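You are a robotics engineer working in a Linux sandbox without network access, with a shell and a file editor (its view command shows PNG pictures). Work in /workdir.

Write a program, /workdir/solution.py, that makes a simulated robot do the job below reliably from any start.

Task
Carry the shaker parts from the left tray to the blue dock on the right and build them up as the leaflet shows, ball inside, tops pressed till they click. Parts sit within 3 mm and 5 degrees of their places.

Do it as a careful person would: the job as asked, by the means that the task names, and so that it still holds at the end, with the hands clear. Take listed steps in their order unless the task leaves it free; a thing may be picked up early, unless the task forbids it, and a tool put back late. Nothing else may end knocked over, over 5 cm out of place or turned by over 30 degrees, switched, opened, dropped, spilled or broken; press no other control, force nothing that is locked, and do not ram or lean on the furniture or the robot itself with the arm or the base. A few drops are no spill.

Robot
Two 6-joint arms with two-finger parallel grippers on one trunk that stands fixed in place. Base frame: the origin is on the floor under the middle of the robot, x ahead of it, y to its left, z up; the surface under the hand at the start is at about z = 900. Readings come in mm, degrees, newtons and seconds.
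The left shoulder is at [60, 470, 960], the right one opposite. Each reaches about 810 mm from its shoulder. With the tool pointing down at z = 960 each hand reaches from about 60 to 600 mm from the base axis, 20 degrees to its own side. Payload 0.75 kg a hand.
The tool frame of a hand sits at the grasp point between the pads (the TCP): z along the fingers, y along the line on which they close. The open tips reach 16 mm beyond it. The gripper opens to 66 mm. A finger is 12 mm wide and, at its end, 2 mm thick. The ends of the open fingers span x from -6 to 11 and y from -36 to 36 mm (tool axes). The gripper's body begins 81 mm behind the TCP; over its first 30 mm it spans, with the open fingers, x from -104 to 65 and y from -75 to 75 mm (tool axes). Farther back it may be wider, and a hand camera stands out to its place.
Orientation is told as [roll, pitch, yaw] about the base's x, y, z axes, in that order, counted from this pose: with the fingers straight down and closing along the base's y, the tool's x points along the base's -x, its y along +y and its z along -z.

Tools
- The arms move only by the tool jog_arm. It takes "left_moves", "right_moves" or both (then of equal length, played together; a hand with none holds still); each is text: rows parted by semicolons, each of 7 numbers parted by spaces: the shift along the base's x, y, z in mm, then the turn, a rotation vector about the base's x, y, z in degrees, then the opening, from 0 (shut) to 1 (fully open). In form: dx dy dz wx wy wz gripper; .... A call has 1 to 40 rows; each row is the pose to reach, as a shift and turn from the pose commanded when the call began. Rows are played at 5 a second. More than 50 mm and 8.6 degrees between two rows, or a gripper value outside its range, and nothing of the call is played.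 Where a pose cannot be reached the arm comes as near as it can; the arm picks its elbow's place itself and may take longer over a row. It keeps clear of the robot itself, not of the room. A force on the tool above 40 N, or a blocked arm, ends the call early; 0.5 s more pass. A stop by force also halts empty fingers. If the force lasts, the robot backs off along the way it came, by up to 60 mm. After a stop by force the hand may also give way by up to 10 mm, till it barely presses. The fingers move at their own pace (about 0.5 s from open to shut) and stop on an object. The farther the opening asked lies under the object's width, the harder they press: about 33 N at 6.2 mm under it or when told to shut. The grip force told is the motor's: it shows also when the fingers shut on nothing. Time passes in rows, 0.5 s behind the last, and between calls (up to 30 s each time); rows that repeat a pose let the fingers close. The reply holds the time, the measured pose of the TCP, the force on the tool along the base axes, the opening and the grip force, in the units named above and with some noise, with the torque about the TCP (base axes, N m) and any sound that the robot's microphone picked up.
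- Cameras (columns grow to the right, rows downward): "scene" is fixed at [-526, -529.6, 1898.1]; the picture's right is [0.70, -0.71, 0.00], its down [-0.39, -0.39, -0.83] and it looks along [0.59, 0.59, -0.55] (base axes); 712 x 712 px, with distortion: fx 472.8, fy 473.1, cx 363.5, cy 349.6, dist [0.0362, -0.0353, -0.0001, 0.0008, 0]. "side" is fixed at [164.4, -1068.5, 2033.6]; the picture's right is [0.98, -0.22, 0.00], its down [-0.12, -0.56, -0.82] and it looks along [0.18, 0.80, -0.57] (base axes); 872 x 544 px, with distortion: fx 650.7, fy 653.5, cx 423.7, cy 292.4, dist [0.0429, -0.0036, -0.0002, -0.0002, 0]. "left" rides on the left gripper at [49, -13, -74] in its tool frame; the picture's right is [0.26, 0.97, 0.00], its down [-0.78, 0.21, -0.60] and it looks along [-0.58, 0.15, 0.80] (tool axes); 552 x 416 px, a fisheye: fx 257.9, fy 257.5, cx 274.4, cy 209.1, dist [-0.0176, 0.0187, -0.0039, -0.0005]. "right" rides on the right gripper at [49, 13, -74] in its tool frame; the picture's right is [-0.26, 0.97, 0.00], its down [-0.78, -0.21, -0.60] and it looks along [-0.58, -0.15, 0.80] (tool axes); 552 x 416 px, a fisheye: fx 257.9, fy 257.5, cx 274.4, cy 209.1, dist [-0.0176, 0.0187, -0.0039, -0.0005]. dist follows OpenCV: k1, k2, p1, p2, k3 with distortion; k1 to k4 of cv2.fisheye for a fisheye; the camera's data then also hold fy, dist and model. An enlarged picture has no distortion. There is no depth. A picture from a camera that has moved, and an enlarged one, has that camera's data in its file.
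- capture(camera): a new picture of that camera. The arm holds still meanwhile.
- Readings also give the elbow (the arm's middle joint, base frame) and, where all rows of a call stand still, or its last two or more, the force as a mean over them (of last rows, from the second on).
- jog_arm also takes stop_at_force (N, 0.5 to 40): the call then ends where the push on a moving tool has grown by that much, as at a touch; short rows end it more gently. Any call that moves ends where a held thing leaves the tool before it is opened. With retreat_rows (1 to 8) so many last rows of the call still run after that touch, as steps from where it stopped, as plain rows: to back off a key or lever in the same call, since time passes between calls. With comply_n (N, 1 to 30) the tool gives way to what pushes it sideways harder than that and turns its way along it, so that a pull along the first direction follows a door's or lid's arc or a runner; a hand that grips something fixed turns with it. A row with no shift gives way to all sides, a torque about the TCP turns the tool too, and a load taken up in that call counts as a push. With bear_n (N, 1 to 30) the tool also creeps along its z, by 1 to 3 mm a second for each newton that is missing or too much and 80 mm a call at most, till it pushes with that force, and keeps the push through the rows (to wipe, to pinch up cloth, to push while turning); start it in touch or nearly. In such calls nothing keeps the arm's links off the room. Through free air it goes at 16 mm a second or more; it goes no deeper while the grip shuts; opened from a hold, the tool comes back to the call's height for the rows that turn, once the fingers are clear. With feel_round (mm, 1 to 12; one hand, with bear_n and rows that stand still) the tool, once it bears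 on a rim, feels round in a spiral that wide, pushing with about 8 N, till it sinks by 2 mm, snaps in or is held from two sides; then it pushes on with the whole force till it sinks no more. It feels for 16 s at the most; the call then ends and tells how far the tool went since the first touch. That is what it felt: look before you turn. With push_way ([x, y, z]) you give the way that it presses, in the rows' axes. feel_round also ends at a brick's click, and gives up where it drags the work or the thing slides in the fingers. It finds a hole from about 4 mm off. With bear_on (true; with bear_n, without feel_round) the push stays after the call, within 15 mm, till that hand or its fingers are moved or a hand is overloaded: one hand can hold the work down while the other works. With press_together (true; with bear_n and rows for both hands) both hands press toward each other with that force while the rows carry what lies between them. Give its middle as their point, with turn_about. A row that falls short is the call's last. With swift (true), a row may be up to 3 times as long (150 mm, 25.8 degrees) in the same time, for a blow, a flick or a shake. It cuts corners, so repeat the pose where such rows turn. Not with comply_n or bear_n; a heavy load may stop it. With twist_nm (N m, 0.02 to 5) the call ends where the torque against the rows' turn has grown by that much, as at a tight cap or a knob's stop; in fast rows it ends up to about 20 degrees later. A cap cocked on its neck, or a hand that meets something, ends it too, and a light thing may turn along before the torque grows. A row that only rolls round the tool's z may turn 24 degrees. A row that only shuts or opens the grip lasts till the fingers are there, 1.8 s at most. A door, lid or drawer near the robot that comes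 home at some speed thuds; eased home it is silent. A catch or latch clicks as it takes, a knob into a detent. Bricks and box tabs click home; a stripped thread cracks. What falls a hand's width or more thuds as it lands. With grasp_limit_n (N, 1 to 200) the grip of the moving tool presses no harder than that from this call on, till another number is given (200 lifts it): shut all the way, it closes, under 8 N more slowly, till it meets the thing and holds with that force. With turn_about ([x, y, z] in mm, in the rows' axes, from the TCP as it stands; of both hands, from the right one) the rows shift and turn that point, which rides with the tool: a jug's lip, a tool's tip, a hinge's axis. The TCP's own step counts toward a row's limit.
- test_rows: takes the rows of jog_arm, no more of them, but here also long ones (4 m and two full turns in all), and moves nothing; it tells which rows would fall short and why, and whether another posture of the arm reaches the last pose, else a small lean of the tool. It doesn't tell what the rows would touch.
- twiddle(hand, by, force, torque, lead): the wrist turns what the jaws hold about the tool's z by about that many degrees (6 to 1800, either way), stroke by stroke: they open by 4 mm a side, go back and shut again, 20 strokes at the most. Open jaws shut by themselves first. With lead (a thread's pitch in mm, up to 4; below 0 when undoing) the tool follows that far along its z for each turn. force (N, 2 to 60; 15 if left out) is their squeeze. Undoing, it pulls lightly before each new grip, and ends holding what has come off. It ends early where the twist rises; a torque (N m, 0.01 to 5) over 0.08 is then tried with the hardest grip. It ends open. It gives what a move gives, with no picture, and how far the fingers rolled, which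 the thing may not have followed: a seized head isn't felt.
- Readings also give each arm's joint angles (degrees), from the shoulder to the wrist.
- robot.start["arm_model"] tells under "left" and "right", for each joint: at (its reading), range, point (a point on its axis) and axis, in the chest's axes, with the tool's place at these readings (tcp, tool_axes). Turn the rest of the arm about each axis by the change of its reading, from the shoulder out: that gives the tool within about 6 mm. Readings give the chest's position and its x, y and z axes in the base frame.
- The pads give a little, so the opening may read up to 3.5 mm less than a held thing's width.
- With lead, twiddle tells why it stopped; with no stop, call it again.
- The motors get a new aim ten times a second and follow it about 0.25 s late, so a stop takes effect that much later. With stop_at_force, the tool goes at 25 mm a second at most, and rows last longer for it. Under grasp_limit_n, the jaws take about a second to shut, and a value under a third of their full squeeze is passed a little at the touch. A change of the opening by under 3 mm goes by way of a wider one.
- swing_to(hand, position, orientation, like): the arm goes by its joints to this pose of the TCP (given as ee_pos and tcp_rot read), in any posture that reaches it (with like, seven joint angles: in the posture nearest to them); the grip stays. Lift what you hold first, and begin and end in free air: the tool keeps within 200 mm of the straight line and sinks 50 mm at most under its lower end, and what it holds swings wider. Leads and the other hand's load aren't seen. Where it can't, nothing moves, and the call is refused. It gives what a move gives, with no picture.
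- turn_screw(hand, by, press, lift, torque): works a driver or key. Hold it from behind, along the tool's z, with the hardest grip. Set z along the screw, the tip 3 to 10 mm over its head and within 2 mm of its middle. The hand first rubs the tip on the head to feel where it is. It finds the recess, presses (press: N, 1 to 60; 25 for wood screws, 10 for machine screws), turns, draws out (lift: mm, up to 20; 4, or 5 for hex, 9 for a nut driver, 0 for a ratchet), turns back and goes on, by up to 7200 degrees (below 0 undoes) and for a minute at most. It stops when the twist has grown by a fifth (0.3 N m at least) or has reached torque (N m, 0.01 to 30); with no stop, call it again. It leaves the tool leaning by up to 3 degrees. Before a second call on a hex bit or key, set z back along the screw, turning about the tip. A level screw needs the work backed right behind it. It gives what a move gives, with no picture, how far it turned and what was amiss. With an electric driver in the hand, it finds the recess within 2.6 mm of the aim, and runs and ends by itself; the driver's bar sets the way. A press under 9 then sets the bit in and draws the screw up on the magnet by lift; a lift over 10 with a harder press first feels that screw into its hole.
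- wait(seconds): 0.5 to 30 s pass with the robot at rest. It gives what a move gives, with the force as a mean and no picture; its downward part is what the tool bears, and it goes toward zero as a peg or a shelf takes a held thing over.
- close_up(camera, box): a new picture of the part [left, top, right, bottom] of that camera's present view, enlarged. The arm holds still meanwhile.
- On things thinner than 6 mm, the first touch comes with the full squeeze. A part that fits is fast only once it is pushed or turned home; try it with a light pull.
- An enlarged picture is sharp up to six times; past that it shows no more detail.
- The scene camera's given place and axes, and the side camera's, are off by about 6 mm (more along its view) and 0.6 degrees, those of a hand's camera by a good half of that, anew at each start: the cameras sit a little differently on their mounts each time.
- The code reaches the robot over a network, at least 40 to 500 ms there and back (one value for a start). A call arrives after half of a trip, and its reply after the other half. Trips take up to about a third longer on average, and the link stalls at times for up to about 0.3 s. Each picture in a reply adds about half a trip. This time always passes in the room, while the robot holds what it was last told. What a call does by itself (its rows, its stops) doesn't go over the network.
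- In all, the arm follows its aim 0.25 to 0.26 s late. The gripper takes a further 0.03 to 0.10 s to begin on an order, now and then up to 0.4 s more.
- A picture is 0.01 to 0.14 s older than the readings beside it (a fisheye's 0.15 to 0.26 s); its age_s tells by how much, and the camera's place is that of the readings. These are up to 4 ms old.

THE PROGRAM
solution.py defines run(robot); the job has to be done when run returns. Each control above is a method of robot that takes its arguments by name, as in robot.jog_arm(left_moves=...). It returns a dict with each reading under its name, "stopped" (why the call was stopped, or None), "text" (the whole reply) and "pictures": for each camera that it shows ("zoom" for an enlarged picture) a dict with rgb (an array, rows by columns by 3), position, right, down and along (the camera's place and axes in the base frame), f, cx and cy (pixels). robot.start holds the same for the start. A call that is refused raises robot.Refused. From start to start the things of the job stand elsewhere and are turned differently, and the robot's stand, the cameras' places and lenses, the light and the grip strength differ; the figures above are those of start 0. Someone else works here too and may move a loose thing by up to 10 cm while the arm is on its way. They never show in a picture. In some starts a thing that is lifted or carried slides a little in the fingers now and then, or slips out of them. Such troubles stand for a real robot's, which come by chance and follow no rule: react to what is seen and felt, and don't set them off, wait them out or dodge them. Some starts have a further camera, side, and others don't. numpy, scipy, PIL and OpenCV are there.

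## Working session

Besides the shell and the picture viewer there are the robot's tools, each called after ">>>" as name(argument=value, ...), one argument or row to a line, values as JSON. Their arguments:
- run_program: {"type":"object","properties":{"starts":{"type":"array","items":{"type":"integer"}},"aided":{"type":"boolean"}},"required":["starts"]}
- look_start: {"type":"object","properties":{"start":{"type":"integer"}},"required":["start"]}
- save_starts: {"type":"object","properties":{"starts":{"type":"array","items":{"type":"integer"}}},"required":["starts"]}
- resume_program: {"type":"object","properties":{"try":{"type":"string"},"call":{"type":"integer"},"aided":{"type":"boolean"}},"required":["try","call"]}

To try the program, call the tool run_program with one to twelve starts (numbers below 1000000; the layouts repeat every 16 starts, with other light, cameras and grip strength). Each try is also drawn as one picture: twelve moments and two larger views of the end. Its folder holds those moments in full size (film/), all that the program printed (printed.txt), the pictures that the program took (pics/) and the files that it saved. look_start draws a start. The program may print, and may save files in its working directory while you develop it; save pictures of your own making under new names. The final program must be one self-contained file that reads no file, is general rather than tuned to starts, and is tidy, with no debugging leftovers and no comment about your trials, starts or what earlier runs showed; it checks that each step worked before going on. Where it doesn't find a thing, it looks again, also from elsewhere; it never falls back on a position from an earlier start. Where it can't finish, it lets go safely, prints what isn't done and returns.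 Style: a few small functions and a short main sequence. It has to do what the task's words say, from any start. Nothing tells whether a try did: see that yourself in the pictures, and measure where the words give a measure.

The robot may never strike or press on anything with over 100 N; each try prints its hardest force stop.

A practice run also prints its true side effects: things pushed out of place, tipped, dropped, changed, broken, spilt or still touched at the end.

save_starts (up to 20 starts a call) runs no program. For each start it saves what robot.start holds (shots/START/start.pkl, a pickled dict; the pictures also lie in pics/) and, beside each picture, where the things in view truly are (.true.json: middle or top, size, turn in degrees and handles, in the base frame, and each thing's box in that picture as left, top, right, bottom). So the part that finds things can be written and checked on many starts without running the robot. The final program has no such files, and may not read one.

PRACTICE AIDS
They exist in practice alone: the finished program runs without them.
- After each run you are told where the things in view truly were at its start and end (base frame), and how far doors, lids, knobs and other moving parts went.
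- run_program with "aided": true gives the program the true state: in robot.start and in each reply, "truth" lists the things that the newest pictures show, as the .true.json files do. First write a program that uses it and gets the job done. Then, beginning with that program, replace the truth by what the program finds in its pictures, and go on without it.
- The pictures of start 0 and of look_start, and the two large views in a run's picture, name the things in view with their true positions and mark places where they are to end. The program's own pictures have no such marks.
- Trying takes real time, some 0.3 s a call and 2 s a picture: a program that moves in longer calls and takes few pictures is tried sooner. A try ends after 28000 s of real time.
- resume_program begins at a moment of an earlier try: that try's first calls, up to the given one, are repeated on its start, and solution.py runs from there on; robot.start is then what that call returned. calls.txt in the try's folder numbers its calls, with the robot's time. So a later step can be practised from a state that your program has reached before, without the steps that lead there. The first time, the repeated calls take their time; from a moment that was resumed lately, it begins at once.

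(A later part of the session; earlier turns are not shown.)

>>> run_program(
  starts=[19208,19209,19210,19211,19212,19213,19214,19215,19216,19217,19218,19219],
)

```text
start 19208: the program ran to its end; ended at 1278 s after 834 calls; force stops 0; side effects: none; picture: runs/080_start19208/film.png
truly, at the start (base frame, mm): shaker tin middle [522.0, 101.0, 953.0], turned 84.0 degrees; chilling ball middle [429.0, 315.0, 920.0], turned 92.0 degrees; copper jigger middle [384.0, 204.0, 939.0], turned 165.0 degrees; strainer top middle [307.0, 154.0, 930.0], turned -96.0 degrees; shaker cap middle [514.0, 290.0, 911.0], turned 132.0 degrees; drying tray middle [352.0, 239.0, 906.0], turned -96.0 degrees; shaker dock middle [370.0, -370.0, 920.0], turned -90.0 degrees; lane two send button middle [571.0, 202.0, 902.0], slid to -0.0 (shut 0.0, open 2.0); plastic cup middle [350.0, 510.0, 944.0], turned -90.0 degrees; lane five send button middle [579.0, -494.0, 902.0], slid to -0.0 (shut 0.0, open 2.0); plastic cup middle [460.0, 510.0, 944.0], turned 10.0 degrees; lane three send button middle [557.0, -30.0, 902.0], slid to -0.0 (shut 0.0, open 2.0); sponge middle [320.0, -810.0, 916.0]; lane four send button middle [561.0, -261.0, 902.0], slid to -0.0 (shut 0.0, open 2.0); lane one send button middle [600.0, 437.0, 902.0], slid to -0.0 (shut 0.0, open 2.0); plastic cup middle [310.0, 610.0, 944.0], turned 60.0 degrees
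truly, at the end (base frame, mm): shaker tin middle [371.0, -339.0, 969.0], turned 168.0 degrees; chilling ball middle [371.0, -339.0, 936.0], turned -3.0 degrees; copper jigger middle [370.0, -415.0, 951.0], turned -177.0 degrees; strainer top middle [371.0, -339.0, 1039.0], turned -128.0 degrees; shaker cap middle [371.0, -339.0, 1062.0], turned 68.0 degrees; plastic cup middle [350.0, 510.0, 944.0], turned -90.0 degrees; shaker dock middle [370.0, -370.0, 920.0], turned -90.0 degrees; plastic cup middle [310.0, 610.0, 944.0], turned 60.0 degrees; plastic cup middle [460.0, 510.0, 944.0], turned 10.0 degrees; plastic cup middle [420.0, 600.0, 944.0], turned -40.0 degrees; drying tray middle [352.0, 239.0, 906.0], turned -96.0 degrees; tall glass middle [350.0, 740.0, 975.0], turned -90.0 degrees; lid middle [530.0, 750.0, 1129.0], turned -70.0 degrees
truly, parts that move: lane two send button slides from 0 (shut) to 2 (open) mm: -0 at the start, -0 to -0 on the way, -0 at the end; lane five send button slides from 0 (shut) to 2 (open) mm: -0 at the start, -0 to -0 on the way, -0 at the end; lane three send button slides from 0 (shut) to 2 (open) mm: -0 at the start, -0 to -0 on the way, -0 at the end; lane four send button slides from 0 (shut) to 2 (open) mm: -0 at the start, -0 to -0 on the way, -0 at the end; lane one send button slides from 0 (shut) to 2 (open) mm: -0 at the start, -0 to -0 on the way, -0 at the end; lane six send button slides from 0 (shut) to 2 (open) mm: -0 at the start, -0 to -0 on the way, -0 at the end
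Mishap: the tin does not show where it was expected.
Mishap: the tin is not in the right hand.
Mishap: the right arm was stopped: stopped in row 1 (right hand): the held thing left the tool; the commanded pose is now the measured one.
Mishap: the tin does not show where it was expected.
The shaker is built.

start 19209: the program ran to its end; ended at 945 s after 706 calls; force stops 0; side effects: none; picture: runs/080_start19209/film.png
truly, at the start (base frame, mm): shaker tin middle [543.0, 366.0, 953.0], turned 15.0 degrees; chilling ball middle [444.0, 314.0, 921.0], turned -93.0 degrees; copper jigger middle [410.0, 173.0, 939.0], turned 179.0 degrees; strainer top middle [331.0, 205.0, 930.0], turned 93.0 degrees; shaker cap middle [422.0, 89.0, 911.0], turned -171.0 degrees; drying tray middle [394.0, 272.0, 906.0], turned -93.0 degrees; shaker dock middle [420.0, -370.0, 920.0], turned -90.0 degrees; plastic cup middle [400.0, 510.0, 944.0], turned -90.0 degrees; lane two send button middle [621.0, 202.0, 902.0], slid to -0.0 (shut 0.0, open 2.0); lane five send button middle [629.0, -494.0, 902.0], slid to -0.0 (shut 0.0, open 2.0); plastic cup middle [510.0, 510.0, 944.0], turned 10.0 degrees; sponge middle [370.0, -810.0, 916.0]; lane three send button middle [607.0, -30.0, 902.0], slid to -0.0 (shut 0.0, open 2.0)
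truly, at the end (base frame, mm): shaker tin middle [420.0, -337.0, 969.0], turned -58.0 degrees; chilling ball middle [419.0, -338.0, 936.0], turned -155.0 degrees; copper jigger middle [420.0, -415.0, 951.0], turned 153.0 degrees; strainer top middle [420.0, -337.0, 1039.0], turned 41.0 degrees; shaker cap middle [420.0, -337.0, 1062.0], turned 122.0 degrees; plastic cup middle [400.0, 510.0, 944.0], turned -90.0 degrees; plastic cup middle [360.0, 610.0, 944.0], turned 60.0 degrees; shaker dock middle [420.0, -370.0, 920.0], turned -90.0 degrees; drying tray middle [394.0, 272.0, 906.0], turned -93.0 degrees; plastic cup middle [510.0, 510.0, 944.0], turned 10.0 degrees; plastic cup middle [470.0, 600.0, 944.0], turned -40.0 degrees; tall glass middle [400.0, 740.0, 975.0], turned -90.0 degrees
truly, parts that move: lane two send button slides from 0 (shut) to 2 (open) mm: -0 at the start, -0 to -0 on the way, -0 at the end; lane five send button slides from 0 (shut) to 2 (open) mm: -0 at the start, -0 to -0 on the way, -0 at the end; lane three send button slides from 0 (shut) to 2 (open) mm: -0 at the start, -0 to -0 on the way, -0 at the end; lane four send button slides from 0 (shut) to 2 (open) mm: -0 at the start, -0 to -0 on the way, -0 at the end; lane six send button slides from 0 (shut) to 2 (open) mm: -0 at the start, -0 to -0 on the way, -0 at the end; lane one send button slides from 0 (shut) to 2 (open) mm: -0 at the start, -0 to -0 on the way, -0 at the end; shaker lid turns from 0 (shut) to 100 (open) degrees: 100 at the start, 100 to 100 on the way, 100 at the end
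The shaker is built.

start 19210: the program ran to its end; ended at 1005 s after 721 calls; force stops 0; side effects: none; picture: runs/080_start19210/film.png
truly, at the start (base frame, mm): shaker tin middle [475.0, 257.0, 957.0], turned -111.0 degrees; chilling ball middle [574.0, 243.0, 920.0], turned 158.0 degrees; copper jigger middle [553.0, 13.0, 935.0], turned 98.0 degrees; strainer top middle [418.0, 80.0, 930.0], turned -111.0 degrees; shaker cap middle [513.0, 143.0, 915.0], turned -161.0 degrees; drying tray middle [483.0, 152.0, 906.0], turned -111.0 degrees; plastic cup middle [450.0, 410.0, 944.0], turned -90.0 degrees; plastic cup middle [410.0, 510.0, 944.0], turned 60.0 degrees; plastic cup middle [560.0, 410.0, 944.0], turned 10.0 degrees; plastic cup middle [520.0, 500.0, 944.0], turned -40.0 degrees; lane two send button middle [671.0, 102.0, 902.0], slid to -0.0 (shut 0.0, open 2.0); lane three send button middle [657.0, -130.0, 902.0], slid to -0.0 (shut 0.0, open 2.0)
truly, at the end (base frame, mm): shaker tin middle [471.0, -438.0, 969.0], turned 164.0 degrees; chilling ball middle [471.0, -436.0, 936.0], turned 161.0 degrees; copper jigger middle [471.0, -515.0, 951.0], turned 133.0 degrees; strainer top middle [471.0, -438.0, 1039.0], turned -169.0 degrees; shaker cap middle [471.0, -438.0, 1062.0], turned 145.0 degrees; plastic cup middle [410.0, 510.0, 944.0], turned 60.0 degrees; plastic cup middle [450.0, 410.0, 944.0], turned -90.0 degrees; shaker dock middle [470.0, -470.0, 920.0], turned -90.0 degrees; tall glass middle [450.0, 640.0, 975.0], turned -90.0 degrees; plastic cup middle [520.0, 500.0, 944.0], turned -40.0 degrees; plastic cup middle [560.0, 410.0, 944.0], turned 10.0 degrees; lid middle [630.0, 650.0, 1129.0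], turned -70.0 degrees
truly, parts that move: lane two send button slides from 0 (shut) to 2 (open) mm: -0 at the start, -0 to -0 on the way, -0 at the end; lane three send button slides from 0 (shut) to 2 (open) mm: -0 at the start, -0 to -0 on the way, -0 at the end; lane four send button slides from 0 (shut) to 2 (open) mm: -0 at the start, -0 to -0 on the way, -0 at the end; lane five send button slides from 0 (shut) to 2 (open) mm: -0 at the start, -0 to -0 on the way, -0 at the end; lane one send button slides from 0 (shut) to 2 (open) mm: -0 at the start, -0 to -0 on the way, -0 at the end; lane six send button slides from 0 (shut) to 2 (open) mm: -0 at the start, -0 to -0 on the way, -0 at the end
Mishap: the strainer does not show where it was expected.
The shaker is built.

start 19211: the program ran to its end; ended at 907 s after 653 calls; force stops 0; side effects: none; picture: runs/080_start19211/film.png
truly, at the start (base frame, mm): shaker tin middle [324.0, 387.0, 957.0], turned 34.0 degrees; chilling ball middle [524.0, 407.0, 916.0], turned -58.0 degrees; copper jigger middle [319.0, 70.0, 935.0], turned -126.0 degrees; strainer top middle [313.0, 270.0, 930.0], turned 103.0 degrees; shaker cap middle [418.0, 314.0, 915.0], turned -22.0 degrees; drying tray middle [346.0, 341.0, 906.0], turned -90.0 degrees; plastic cup middle [350.0, 560.0, 944.0], turned -90.0 degrees; plastic cup middle [460.0, 560.0, 944.0], turned 10.0 degrees; shaker dock middle [370.0, -320.0, 920.0], turned -90.0 degrees; lane two send button middle [571.0, 252.0, 902.0], slid to -0.0 (shut 0.0, open 2.0); lane one send button middle [600.0, 487.0, 902.0], slid to -0.0 (shut 0.0, open 2.0); plastic cup middle [420.0, 650.0, 944.0], turned -40.0 degrees; plastic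 cup middle [310.0, 660.0, 944.0], turned 60.0 degrees; sponge middle [320.0, -760.0, 916.0]; lane five send button middle [579.0, -444.0, 902.0], slid to -0.0 (shut 0.0, open 2.0); jigger middle [550.0, 680.0, 944.0], turned -90.0 degrees
truly, at the end (base frame, mm): shaker tin middle [371.0, -288.0, 969.0], turned -73.0 degrees; chilling ball middle [371.0, -288.0, 936.0], turned -127.0 degrees; copper jigger middle [371.0, -365.0, 951.0], turned -105.0 degrees; strainer top middle [371.0, -288.0, 1039.0], turned 66.0 degrees; shaker cap middle [371.0, -288.0, 1062.0], turned -105.0 degrees; plastic cup middle [350.0, 560.0, 944.0], turned -90.0 degrees; drying tray middle [346.0, 341.0, 906.0], turned -90.0 degrees; shaker dock middle [370.0, -320.0, 920.0], turned -90.0 degrees; plastic cup middle [310.0, 660.0, 944.0], turned 60.0 degrees; plastic cup middle [460.0, 560.0, 944.0], turned 10.0 degrees; plastic cup middle [420.0, 650.0, 944.0], turned -40.0 degrees; sponge middle [320.0, -760.0, 916.0]; lane five send button middle [579.0, -444.0, 902.0], slid to -0.0 (shut 0.0, open 2.0)
truly, parts that move: lane two send button slides from 0 (shut) to 2 (open) mm: -0 at the start, -0 to -0 on the way, -0 at the end; lane one send button slides from 0 (shut) to 2 (open) mm: -0 at the start, -0 to -0 on the way, -0 at the end; lane five send button slides from 0 (shut) to 2 (open) mm: -0 at the start, -0 to -0 on the way, -0 at the end; lane four send button slides from 0 (shut) to 2 (open) mm: -0 at the start, -0 to -0 on the way, -0 at the end; lane three send button slides from 0 (shut) to 2 (open) mm: -0 at the start, -0 to -0 on the way, -0 at the end; lane six send button slides from 0 (shut) to 2 (open) mm: -0 at the start, -0 to -0 on the way, -0 at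 the end; shaker lid turns from 0 (shut) to 100 (open) degrees: 100 at the start, 100 to 100 on the way, 100 at the end
The shaker is built.

start 19212: the program ran to its end; ended at 1315 s after 738 calls; force stops 0; side effects: none; picture: runs/080_start19212/film.png
truly, at the start (base frame, mm): shaker tin middle [309.0, 379.0, 957.0], turned 9.0 degrees; chilling ball middle [513.0, 366.0, 916.0], turned -16.0 degrees; copper jigger middle [492.0, 101.0, 935.0], turned -179.0 degrees; strainer top middle [330.0, 206.0, 930.0], turned -144.0 degrees; shaker cap middle [445.0, -11.0, 911.0], turned 32.0 degrees; drying tray middle [341.0, 296.0, 906.0], turned -91.0 degrees; shaker dock middle [370.0, -370.0, 920.0], turned -90.0 degrees; plastic cup middle [350.0, 510.0, 944.0], turned -90.0 degrees; lane two send button middle [571.0, 202.0, 902.0], slid to -0.0 (shut 0.0, open 2.0); lane five send button middle [579.0, -494.0, 902.0], slid to -0.0 (shut 0.0, open 2.0); plastic cup middle [460.0, 510.0, 944.0], turned 10.0 degrees; sponge middle [320.0, -810.0, 916.0]; lane four send button middle [561.0, -261.0, 902.0], slid to -0.0 (shut 0.0, open 2.0); plastic cup middle [310.0, 610.0, 944.0], turned 60.0 degrees; lane three send button middle [557.0, -30.0, 902.0], slid to -0.0 (shut 0.0, open 2.0)
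truly, at the end (base frame, mm): shaker tin middle [371.0, -337.0, 969.0], turned -59.0 degrees; chilling ball middle [371.0, -337.0, 936.0], turned -103.0 degrees; copper jigger middle [370.0, -414.0, 951.0], turned -136.0 degrees; strainer top middle [371.0, -337.0, 1039.0], turned -175.0 degrees; shaker cap middle [371.0, -337.0, 1062.0], turned 3.0 degrees; plastic cup middle [350.0, 510.0, 944.0], turned -90.0 degrees; plastic cup middle [310.0, 610.0, 944.0], turned 60.0 degrees; shaker dock middle [370.0, -370.0, 920.0], turned -90.0 degrees; drying tray middle [341.0, 296.0, 906.0], turned -91.0 degrees; plastic cup middle [460.0, 510.0, 944.0], turned 10.0 degrees; plastic cup middle [420.0, 600.0, 944.0], turned -40.0 degrees; tall glass middle [350.0, 740.0, 975.0], turned -90.0 degrees; lid middle [530.0, 750.0, 1129.0], turned -70.0 degrees
truly, parts that move: lane two send button slides from 0 (shut) to 2 (open) mm: -0 at the start, -0 to -0 on the way, -0 at the end; lane five send button slides from 0 (shut) to 2 (open) mm: -0 at the start, -0 to -0 on the way, -0 at the end; lane four send button slides from 0 (shut) to 2 (open) mm: -0 at the start, -0 to -0 on the way, -0 at the end; lane three send button slides from 0 (shut) to 2 (open) mm: -0 at the start, -0 to -0 on the way, -0 at the end; lane six send button slides from 0 (shut) to 2 (open) mm: -0 at the start, -0 to -0 on the way, -0 at the end; lane one send button slides from 0 (shut) to 2 (open) mm: -0 at the start, -0 to -0 on the way, -0 at the end; shaker lid turns from 0 (shut) to 100 (open) degrees: 100 at the start, 100 to 100 on the way, 100 at the end
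Mishap: the strainer is not in the right hand.
Mishap: the right arm was stopped: stopped in row 1 (right hand): the held thing left the tool; the commanded pose is now the measured one.
Mishap: the jigger is not in the right hand.
Mishap: the right arm was stopped: stopped in row 1 (right hand): the held thing left the tool; the commanded pose is now the measured one.
The shaker is built.

start 19213: the program ran to its end; ended at 968 s after 710 calls; force stops 0; side effects: none; picture: runs/080_start19213/film.png
truly, at the start (base frame, mm): shaker tin middle [519.0, 508.0, 953.0], turned 141.0 degrees; chilling ball middle [344.0, 567.0, 916.0], turned 13.0 degrees; copper jigger middle [362.0, 400.0, 939.0], turned -82.0 degrees; strainer top middle [380.0, 249.0, 930.0], turned -70.0 degrees; shaker cap middle [361.0, 338.0, 915.0], turned -59.0 degrees; drying tray middle [383.0, 346.0, 906.0], turned -70.0 degrees; plastic cup middle [350.0, 611.0, 944.0], turned -90.0 degrees; shaker dock middle [370.0, -270.0, 920.0], turned -90.0 degrees; sponge middle [320.0, -710.0, 916.0]; plastic cup middle [460.0, 610.0, 944.0], turned 10.0 degrees; lane five send button middle [579.0, -394.0, 902.0], slid to -0.0 (shut 0.0, open 2.0); lane two send button middle [571.0, 302.0, 902.0], slid to -0.0 (shut 0.0, open 2.0); plastic cup middle [310.0, 710.0, 944.0], turned 60.0 degrees; plastic cup middle [420.0, 700.0, 944.0], turned -40.0 degrees; lane one send button middle [600.0, 537.0, 902.0], slid to -0.0 (shut 0.0, open 2.0); lane six send button middle [613.0, -627.0, 902.0], slid to -0.0 (shut 0.0, open 2.0)
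truly, at the end (base frame, mm): shaker tin middle [371.0, -237.0, 969.0], turned 76.0 degrees; chilling ball middle [371.0, -238.0, 936.0], turned -141.0 degrees; copper jigger middle [370.0, -314.0, 951.0], turned -96.0 degrees; strainer top middle [371.0, -237.0, 1039.0], turned -103.0 degrees; shaker cap middle [371.0, -237.0, 1062.0], turned -51.0 degrees; plastic cup middle [351.0, 613.0, 944.0], turned -88.0 degrees; drying tray middle [383.0, 346.0, 906.0], turned -70.0 degrees; shaker dock middle [370.0, -270.0, 920.0], turned -90.0 degrees; plastic cup middle [460.0, 610.0, 944.0], turned 10.0 degrees; plastic cup middle [310.0, 710.0, 944.0], turned 60.0 degrees; sponge middle [320.0, -710.0, 916.0]; plastic cup middle [420.0, 700.0, 944.0], turned -40.0 degrees
truly, parts that move: lane five send button slides from 0 (shut) to 2 (open) mm: -0 at the start, -0 to -0 on the way, -0 at the end; lane two send button slides from 0 (shut) to 2 (open) mm: -0 at the start, -0 to -0 on the way, -0 at the end; lane one send button slides from 0 (shut) to 2 (open) mm: -0 at the start, -0 to -0 on the way, -0 at the end; lane six send button slides from 0 (shut) to 2 (open) mm: -0 at the start, -0 to -0 on the way, -0 at the end; lane four send button slides from 0 (shut) to 2 (open) mm: -0 at the start, -0 to -0 on the way, -0 at the end; lane three send button slides from 0 (shut) to 2 (open) mm: -0 at the start, -0 to -0 on the way, -0 at the end; shaker lid turns from 0 (shut) to 100 (open) degrees: 100 at the start, 100 to 100 on the way, 100 at the end
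The shaker is built.

start 19214: the program ran to its end; ended at 996 s after 690 calls; force stops 0; side effects: none; picture: runs/080_start19214/film.png
truly, at the start (base frame, mm): shaker tin middle [386.0, 380.0, 957.0], turned -172.0 degrees; chilling ball middle [554.0, 337.0, 916.0], turned -53.0 degrees; copper jigger middle [472.0, 89.0, 935.0], turned -81.0 degrees; strainer top middle [382.0, 235.0, 930.0], turned -104.0 degrees; shaker cap middle [541.0, 183.0, 911.0], turned -36.0 degrees; drying tray middle [403.0, 289.0, 906.0], turned -90.0 degrees; shaker dock middle [420.0, -370.0, 920.0], turned -90.0 degrees; plastic cup middle [400.0, 510.0, 944.0], turned -90.0 degrees; plastic cup middle [510.0, 510.0, 944.0], turned 10.0 degrees; lane two send button middle [621.0, 202.0, 902.0], slid to -0.0 (shut 0.0, open 2.0); plastic cup middle [360.0, 610.0, 944.0], turned 60.0 degrees; plastic cup middle [470.0, 600.0, 944.0], turned -40.0 degrees; lane five send button middle [629.0, -494.0, 902.0], slid to -0.0 (shut 0.0, open 2.0); sponge middle [370.0, -810.0, 916.0]; lane one send button middle [650.0, 437.0, 902.0], slid to -0.0 (shut 0.0, open 2.0)
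truly, at the end (base frame, mm): shaker tin middle [421.0, -338.0, 969.0], turned 122.0 degrees; chilling ball middle [420.0, -338.0, 936.0], turned -109.0 degrees; copper jigger middle [419.0, -415.0, 951.0], turned -51.0 degrees; strainer top middle [421.0, -338.0, 1039.0], turned -152.0 degrees; shaker cap middle [421.0, -338.0, 1062.0], turned -103.0 degrees; plastic cup middle [400.0, 510.0, 944.0], turned -90.0 degrees; plastic cup middle [360.0, 610.0, 944.0], turned 60.0 degrees; shaker dock middle [420.0, -370.0, 920.0], turned -90.0 degrees; drying tray middle [403.0, 289.0, 906.0], turned -90.0 degrees; plastic cup middle [510.0, 510.0, 944.0], turned 10.0 degrees; plastic cup middle [470.0, 600.0, 944.0], turned -40.0 degrees; tall glass middle [400.0, 740.0, 975.0], turned -90.0 degrees
truly, parts that move: lane two send button slides from 0 (shut) to 2 (open) mm: -0 at the start, -0 to -0 on the way, -0 at the end; lane five send button slides from 0 (shut) to 2 (open) mm: -0 at the start, -0 to -0 on the way, -0 at the end; lane one send button slides from 0 (shut) to 2 (open) mm: -0 at the start, -0 to -0 on the way, -0 at the end; lane four send button slides from 0 (shut) to 2 (open) mm: -0 at the start, -0 to -0 on the way, -0 at the end; lane three send button slides from 0 (shut) to 2 (open) mm: -0 at the start, -0 to -0 on the way, -0 at the end; lane six send button slides from 0 (shut) to 2 (open) mm: -0 at the start, -0 to -0 on the way, -0 at the end
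The shaker is built.

start 19215: the program ran to its end; ended at 1274 s after 727 calls; force stops 0; side effects: none; picture: runs/080_start19215/film.png
truly, at the start (base frame, mm): shaker tin middle [343.0, 303.0, 957.0], turned -156.0 degrees; chilling ball middle [470.0, 307.0, 920.0], turned -164.0 degrees; copper jigger middle [562.0, 233.0, 935.0], turned -171.0 degrees; strainer top middle [370.0, 145.0, 930.0], turned -90.0 degrees; shaker cap middle [325.0, 24.0, 911.0], turned -3.0 degrees; drying tray middle [405.0, 235.0, 906.0], turned -90.0 degrees; plastic cup middle [400.0, 460.0, 944.0], turned -90.0 degrees; shaker dock middle [420.0, -420.0, 920.0], turned -90.0 degrees; plastic cup middle [510.0, 460.0, 944.0], turned 10.0 degrees; plastic cup middle [360.0, 560.0, 944.0], turned 60.0 degrees; plastic cup middle [470.0, 550.0, 944.0], turned -40.0 degrees; lane two send button middle [621.0, 152.0, 902.0], slid to -0.0 (shut 0.0, open 2.0); lane one send button middle [650.0, 387.0, 902.0], slid to -0.0 (shut 0.0, open 2.0); lane five send button middle [629.0, -544.0, 902.0], slid to -0.0 (shut 0.0, open 2.0); jigger middle [600.0, 580.0, 944.0], turned -90.0 degrees; lane four send button middle [611.0, -311.0, 902.0], slid to -0.0 (shut 0.0, open 2.0)
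truly, at the end (base frame, mm): shaker tin middle [421.0, -387.0, 969.0], turned 176.0 degrees; chilling ball middle [423.0, -386.0, 936.0], turned 110.0 degrees; copper jigger middle [421.0, -465.0, 951.0], turned 147.0 degrees; strainer top middle [421.0, -387.0, 1039.0], turned -140.0 degrees; shaker cap middle [421.0, -387.0, 1064.0], turned -63.0 degrees; plastic cup middle [400.0, 460.0, 944.0], turned -90.0 degrees; plastic cup middle [360.0, 560.0, 944.0], turned 60.0 degrees; shaker dock middle [420.0, -420.0, 920.0], turned -90.0 degrees; plastic cup middle [470.0, 550.0, 944.0], turned -40.0 degrees; plastic cup middle [510.0, 460.0, 944.0], turned 10.0 degrees; tall glass middle [400.0, 690.0, 975.0], turned -90.0 degrees; drying tray middle [405.0, 235.0, 906.0], turned -90.0 degrees; lid middle [580.0, 700.0, 1129.0], turned -70.0 degrees
truly, parts that move: lane two send button slides from 0 (shut) to 2 (open) mm: -0 at the start, -0 to -0 on the way, -0 at the end; lane one send button slides from 0 (shut) to 2 (open) mm: -0 at the start, -0 to -0 on the way, -0 at the end; lane five send button slides from 0 (shut) to 2 (open) mm: -0 at the start, -0 to -0 on the way, -0 at the end; lane four send button slides from 0 (shut) to 2 (open) mm: -0 at the start, -0 to -0 on the way, -0 at the end; lane three send button slides from 0 (shut) to 2 (open) mm: -0 at the start, -0 to -0 on the way, -0 at the end; lane six send button slides from 0 (shut) to 2 (open) mm: -0 at the start, -0 to -0 on the way, -0 at the end
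Mishap: the tin does not show where it was expected.
The shaker is built.

start 19216: the program ran to its end; ended at 1178 s after 704 calls; force stops 0; side effects: none; picture: runs/080_start19216/film.png
truly, at the start (base frame, mm): shaker tin middle [351.0, 403.0, 957.0], turned -86.0 degrees; chilling ball middle [452.0, 402.0, 920.0], turned -67.0 degrees; copper jigger middle [394.0, 336.0, 939.0], turned 103.0 degrees; strainer top middle [365.0, 209.0, 930.0], turned -6.0 degrees; shaker cap middle [574.0, 373.0, 911.0], turned 25.0 degrees; plastic cup middle [400.0, 510.0, 944.0], turned -90.0 degrees; plastic cup middle [510.0, 510.0, 944.0], turned 10.0 degrees; plastic cup middle [360.0, 610.0, 944.0], turned 60.0 degrees; drying tray middle [402.0, 311.0, 906.0], turned -86.0 degrees; plastic cup middle [470.0, 600.0, 944.0], turned -40.0 degrees; shaker dock middle [420.0, -370.0, 920.0], turned -90.0 degrees; tall glass middle [400.0, 740.0, 975.0], turned -90.0 degrees; jigger middle [600.0, 630.0, 944.0], turned -90.0 degrees; lane one send button middle [650.0, 437.0, 902.0], slid to -0.0 (shut 0.0, open 2.0); lid middle [580.0, 750.0, 1129.0], turned -70.0 degrees; orange juice bottle middle [580.0, 750.0, 1016.0], turned -70.0 degrees
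truly, at the end (base frame, mm): shaker tin middle [421.0, -338.0, 969.0], turned -119.0 degrees; chilling ball middle [421.0, -339.0, 936.0], turned 16.0 degrees; copper jigger middle [420.0, -415.0, 951.0], turned 89.0 degrees; strainer top middle [421.0, -338.0, 1039.0], turned -52.0 degrees; shaker cap middle [421.0, -338.0, 1062.0], turned -68.0 degrees; plastic cup middle [400.0, 510.0, 944.0], turned -90.0 degrees; plastic cup middle [360.0, 610.0, 944.0], turned 60.0 degrees; shaker dock middle [420.0, -370.0, 920.0], turned -90.0 degrees; drying tray middle [402.0, 311.0, 906.0], turned -86.0 degrees; plastic cup middle [510.0, 510.0, 944.0], turned 10.0 degrees; plastic cup middle [470.0, 600.0, 944.0], turned -40.0 degrees; tall glass middle [400.0, 740.0, 975.0], turned -90.0 degrees
truly, parts that move: lane one send button slides from 0 (shut) to 2 (open) mm: -0 at the start, -0 to -0 on the way, -0 at the end; lane five send button slides from 0 (shut) to 2 (open) mm: -0 at the start, -0 to -0 on the way, -0 at the end; lane four send button slides from 0 (shut) to 2 (open) mm: -0 at the start, -0 to -0 on the way, -0 at the end; lane three send button slides from 0 (shut) to 2 (open) mm: -0 at the start, -0 to -0 on the way, -0 at the end; lane two send button slides from 0 (shut) to 2 (open) mm: -0 at the start, -0 to -0 on the way, -0 at the end; shaker lid turns from 0 (shut) to 100 (open) degrees: 100 at the start, 100 to 100 on the way, 100 at the end
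The shaker is built.

start 19217: the program ran to its end; ended at 1086 s after 716 calls; force stops 0; side effects: none; picture: runs/080_start19217/film.png
truly, at the start (base frame, mm): shaker tin middle [588.0, 390.0, 953.0], turned 57.0 degrees; chilling ball middle [487.0, 454.0, 920.0], turned 18.0 degrees; copper jigger middle [537.0, 42.0, 935.0], turned 157.0 degrees; strainer top middle [447.0, 254.0, 930.0], turned -135.0 degrees; shaker cap middle [376.0, 454.0, 915.0], turned 140.0 degrees; drying tray middle [447.0, 341.0, 906.0], turned -90.0 degrees; plastic cup middle [450.0, 560.0, 944.0], turned -90.0 degrees; plastic cup middle [560.0, 560.0, 944.0], turned 10.0 degrees; plastic cup middle [410.0, 660.0, 944.0], turned 60.0 degrees; shaker dock middle [470.0, -320.0, 920.0], turned -90.0 degrees; plastic cup middle [520.0, 650.0, 944.0], turned -40.0 degrees; sponge middle [420.0, -760.0, 916.0]; lane two send button middle [671.0, 252.0, 902.0], slid to -0.0 (shut 0.0, open 2.0); lane one send button middle [700.0, 487.0, 902.0], slid to -0.0 (shut 0.0, open 2.0); tall glass middle [450.0, 790.0, 975.0], turned -90.0 degrees
truly, at the end (base frame, mm): shaker tin middle [470.0, -287.0, 969.0], turned -14.0 degrees; chilling ball middle [470.0, -287.0, 936.0], turned -156.0 degrees; copper jigger middle [470.0, -364.0, 951.0], turned 146.0 degrees; strainer top middle [470.0, -287.0, 1039.0], turned -175.0 degrees; shaker cap middle [470.0, -287.0, 1062.0], turned -98.0 degrees; plastic cup middle [450.0, 560.0, 944.0], turned -90.0 degrees; shaker dock middle [470.0, -320.0, 920.0], turned -90.0 degrees; drying tray middle [447.0, 341.0, 906.0], turned -90.0 degrees; plastic cup middle [410.0, 660.0, 944.0], turned 60.0 degrees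; plastic cup middle [560.0, 560.0, 944.0], turned 10.0 degrees; plastic cup middle [520.0, 650.0, 944.0], turned -40.0 degrees
truly, parts that move: lane two send button slides from 0 (shut) to 2 (open) mm: -0 at the start, -0 to -0 on the way, -0 at the end; lane one send button slides from 0 (shut) to 2 (open) mm: -0 at the start, -0 to -0 on the way, -0 at the end; lane four send button slides from 0 (shut) to 2 (open) mm: -0 at the start, -0 to -0 on the way, -0 at the end; lane five send button slides from 0 (shut) to 2 (open) mm: -0 at the start, -0 to -0 on the way, -0 at the end; lane three send button slides from 0 (shut) to 2 (open) mm: -0 at the start, -0 to -0 on the way, -0 at the end; lane six send button slides from 0 (shut) to 2 (open) mm: -0 at the start, -0 to -0 on the way, -0 at the end; shaker lid turns from 0 (shut) to 100 (open) degrees: 100 at the start, 100 to 100 on the way, 100 at the end
The shaker is built.

start 19218: the program ran to its end; ended at 901 s after 667 calls; force stops 0; side effects: none; picture: runs/080_start19218/film.png
truly, at the start (base frame, mm): shaker tin middle [421.0, 320.0, 957.0], turned -156.0 degrees; chilling ball middle [514.0, 359.0, 916.0], turned 33.0 degrees; copper jigger middle [301.0, 334.0, 939.0], turned 41.0 degrees; strainer top middle [407.0, 167.0, 926.0], turned 40.0 degrees; shaker cap middle [240.0, 415.0, 911.0], turned -57.0 degrees; plastic cup middle [350.0, 610.0, 944.0], turned -90.0 degrees; drying tray middle [355.0, 385.0, 906.0], turned -90.0 degrees; plastic cup middle [460.0, 610.0, 944.0], turned 10.0 degrees; plastic cup middle [310.0, 710.0, 944.0], turned 60.0 degrees; plastic cup middle [420.0, 700.0, 944.0], turned -40.0 degrees; shaker dock middle [370.0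, -270.0, 920.0], turned -90.0 degrees; sponge middle [320.0, -710.0, 916.0]; lane one send button middle [600.0, 537.0, 902.0], slid to -0.0 (shut 0.0, open 2.0); lane two send button middle [571.0, 302.0, 902.0], slid to -0.0 (shut 0.0, open 2.0); jigger middle [550.0, 730.0, 944.0], turned -90.0 degrees; lane five send button middle [579.0, -394.0, 902.0], slid to -0.0 (shut 0.0, open 2.0)
truly, at the end (base frame, mm): shaker tin middle [371.0, -238.0, 969.0], turned 155.0 degrees; chilling ball middle [370.0, -239.0, 936.0], turned -35.0 degrees; copper jigger middle [371.0, -314.0, 951.0], turned 46.0 degrees; strainer top middle [371.0, -238.0, 1039.0], turned -3.0 degrees; shaker cap middle [371.0, -238.0, 1062.0], turned -128.0 degrees; drying tray middle [355.0, 385.0, 906.0], turned -90.0 degrees; plastic cup middle [350.0, 610.0, 944.0], turned -90.0 degrees; shaker dock middle [370.0, -270.0, 920.0], turned -90.0 degrees; plastic cup middle [460.0, 610.0, 944.0], turned 10.0 degrees; plastic cup middle [310.0, 710.0, 944.0], turned 60.0 degrees; sponge middle [320.0, -710.0, 916.0]; plastic cup middle [420.0, 700.0, 944.0], turned -40.0 degrees; lane five send button middle [579.0, -394.0, 902.0], slid to -0.0 (shut 0.0, open 2.0)
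truly, parts that move: lane one send button slides from 0 (shut) to 2 (open) mm: -0 at the start, -0 to -0 on the way, -0 at the end; lane two send button slides from 0 (shut) to 2 (open) mm: -0 at the start, -0 to -0 on the way, -0 at the end; lane five send button slides from 0 (shut) to 2 (open) mm: -0 at the start, -0 to -0 on the way, -0 at the end; lane six send button slides from 0 (shut) to 2 (open) mm: -0 at the start, -0 to -0 on the way, -0 at the end; lane four send button slides from 0 (shut) to 2 (open) mm: -0 at the start, -0 to -0 on the way, -0 at the end; lane three send button slides from 0 (shut) to 2 (open) mm: -0 at the start, -0 to -0 on the way, -0 at the end
Mishap: the right arm was stopped: stopped in row 1 (right hand): the held thing left the tool; the commanded pose is now the measured one.
The shaker is built.

start 19219: the program ran to its end; ended at 875 s after 568 calls; force stops 0; side effects: none; picture: runs/080_start19219/film.png
truly, at the start (base frame, mm): shaker tin middle [252.0, 371.0, 953.0], turned -40.0 degrees; chilling ball middle [361.0, 292.0, 920.0], turned -59.0 degrees; copper jigger middle [431.0, -7.0, 935.0], turned 92.0 degrees; strainer top middle [288.0, 87.0, 930.0], turned -110.0 degrees; shaker cap middle [362.0, 66.0, 915.0], turned -100.0 degrees; drying tray middle [341.0, 177.0, 906.0], turned -89.0 degrees; lane three send button middle [557.0, -130.0, 902.0], slid to -0.0 (shut 0.0, open 2.0); plastic cup middle [350.0, 410.0, 944.0], turned -90.0 degrees; lane two send button middle [571.0, 102.0, 902.0], slid to -0.0 (shut 0.0, open 2.0); plastic cup middle [460.0, 410.0, 944.0], turned 10.0 degrees; plastic cup middle [310.0, 510.0, 944.0], turned 60.0 degrees; shaker dock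 middle [370.0, -470.0, 920.0], turned -90.0 degrees; lane four send button middle [561.0, -361.0, 902.0], slid to -0.0 (shut 0.0, open 2.0)
truly, at the end (base frame, mm): shaker tin middle [371.0, -438.0, 969.0], turned 162.0 degrees; chilling ball middle [371.0, -438.0, 936.0], turned 96.0 degrees; copper jigger middle [369.0, -515.0, 951.0], turned 125.0 degrees; strainer top middle [371.0, -438.0, 1039.0], turned -167.0 degrees; shaker cap middle [371.0, -438.0, 1062.0], turned 179.0 degrees; plastic cup middle [310.0, 510.0, 944.0], turned 60.0 degrees; plastic cup middle [350.0, 410.0, 944.0], turned -90.0 degrees; shaker dock middle [370.0, -470.0, 920.0], turned -90.0 degrees; plastic cup middle [420.0, 500.0, 944.0], turned -40.0 degrees; tall glass middle [350.0, 640.0, 975.0], turned -90.0 degrees; plastic cup middle [460.0, 410.0, 944.0], turned 10.0 degrees; lid middle [530.0, 650.0, 1129.0], turned -70.0 degrees; drying tray middle [341.0, 177.0, 906.0], turned -89.0 degrees; orange juice bottle middle [530.0, 650.0, 1016.0], turned -70.0 degrees; jigger middle [550.0, 530.0, 944.0], turned -90.0 degrees; lane four send button middle [561.0, -361.0, 902.0], slid to -0.0 (shut 0.0, open 2.0)
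truly, parts that move: lane three send button slides from 0 (shut) to 2 (open) mm: -0 at the start, -0 to -0 on the way, -0 at the end; lane two send button slides from 0 (shut) to 2 (open) mm: -0 at the start, -0 to -0 on the way, -0 at the end; lane four send button slides from 0 (shut) to 2 (open) mm: -0 at the start, -0 to -0 on the way, -0 at the end; lane five send button slides from 0 (shut) to 2 (open) mm: -0 at the start, -0 to -0 on the way, -0 at the end; lane one send button slides from 0 (shut) to 2 (open) mm: -0 at the start, -0 to -0 on the way, -0 at the end
The shaker is built.
```

```bash
cd /workdir && cp solution.py solution_080.py && rm -rf src_080 && cp -r src src_080 && cmp solution.py runs/080_start19208/solution.py && echo identical; grep -nE "open\(|pickle|truth|import " solution.py; python -m pyflakes solution.py 2>/dev/null; awk 'length>105' solution.py | wc -l; ls runs/080_start19215/film
```

```text
identical
7:from contextlib import suppress
8:from dataclasses import dataclass
9:from functools import cached_property
11:import cv2
12:import numpy as np
13:from numpy.linalg import inv, norm
14:from scipy.optimize import least_squares
15:from scipy.spatial.transform import Rotation
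0
00_0s.png
01_38s.png
02_87s.png
03_126s.png
04_207s.png
05_295s.png
06_453s.png
07_620s.png
08_763s.png
09_892s.png
10_1098s.png
11_1274s.png
```

View /workdir/runs/080_start19215/film.png

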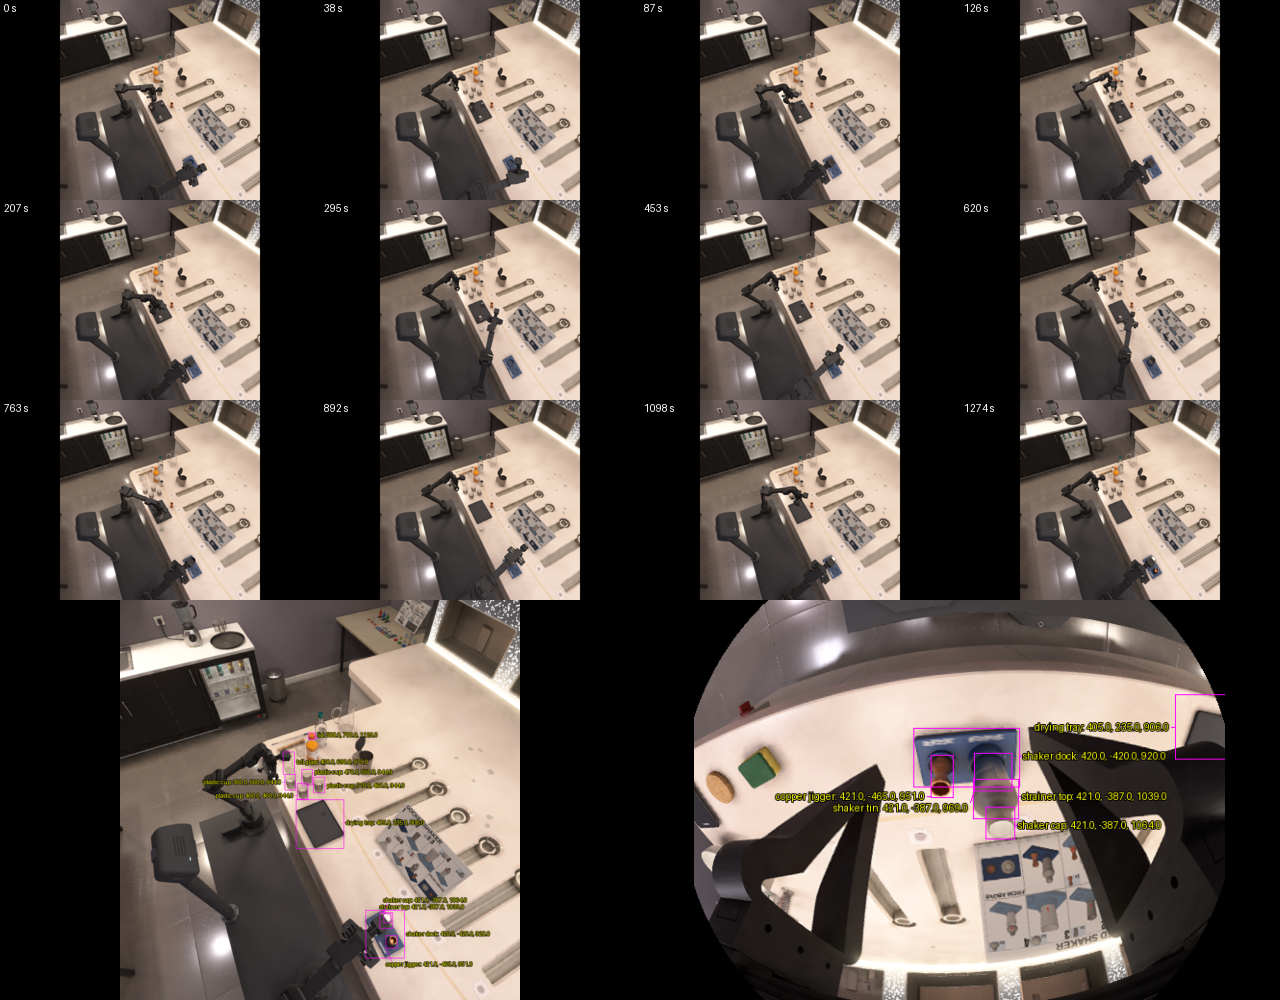

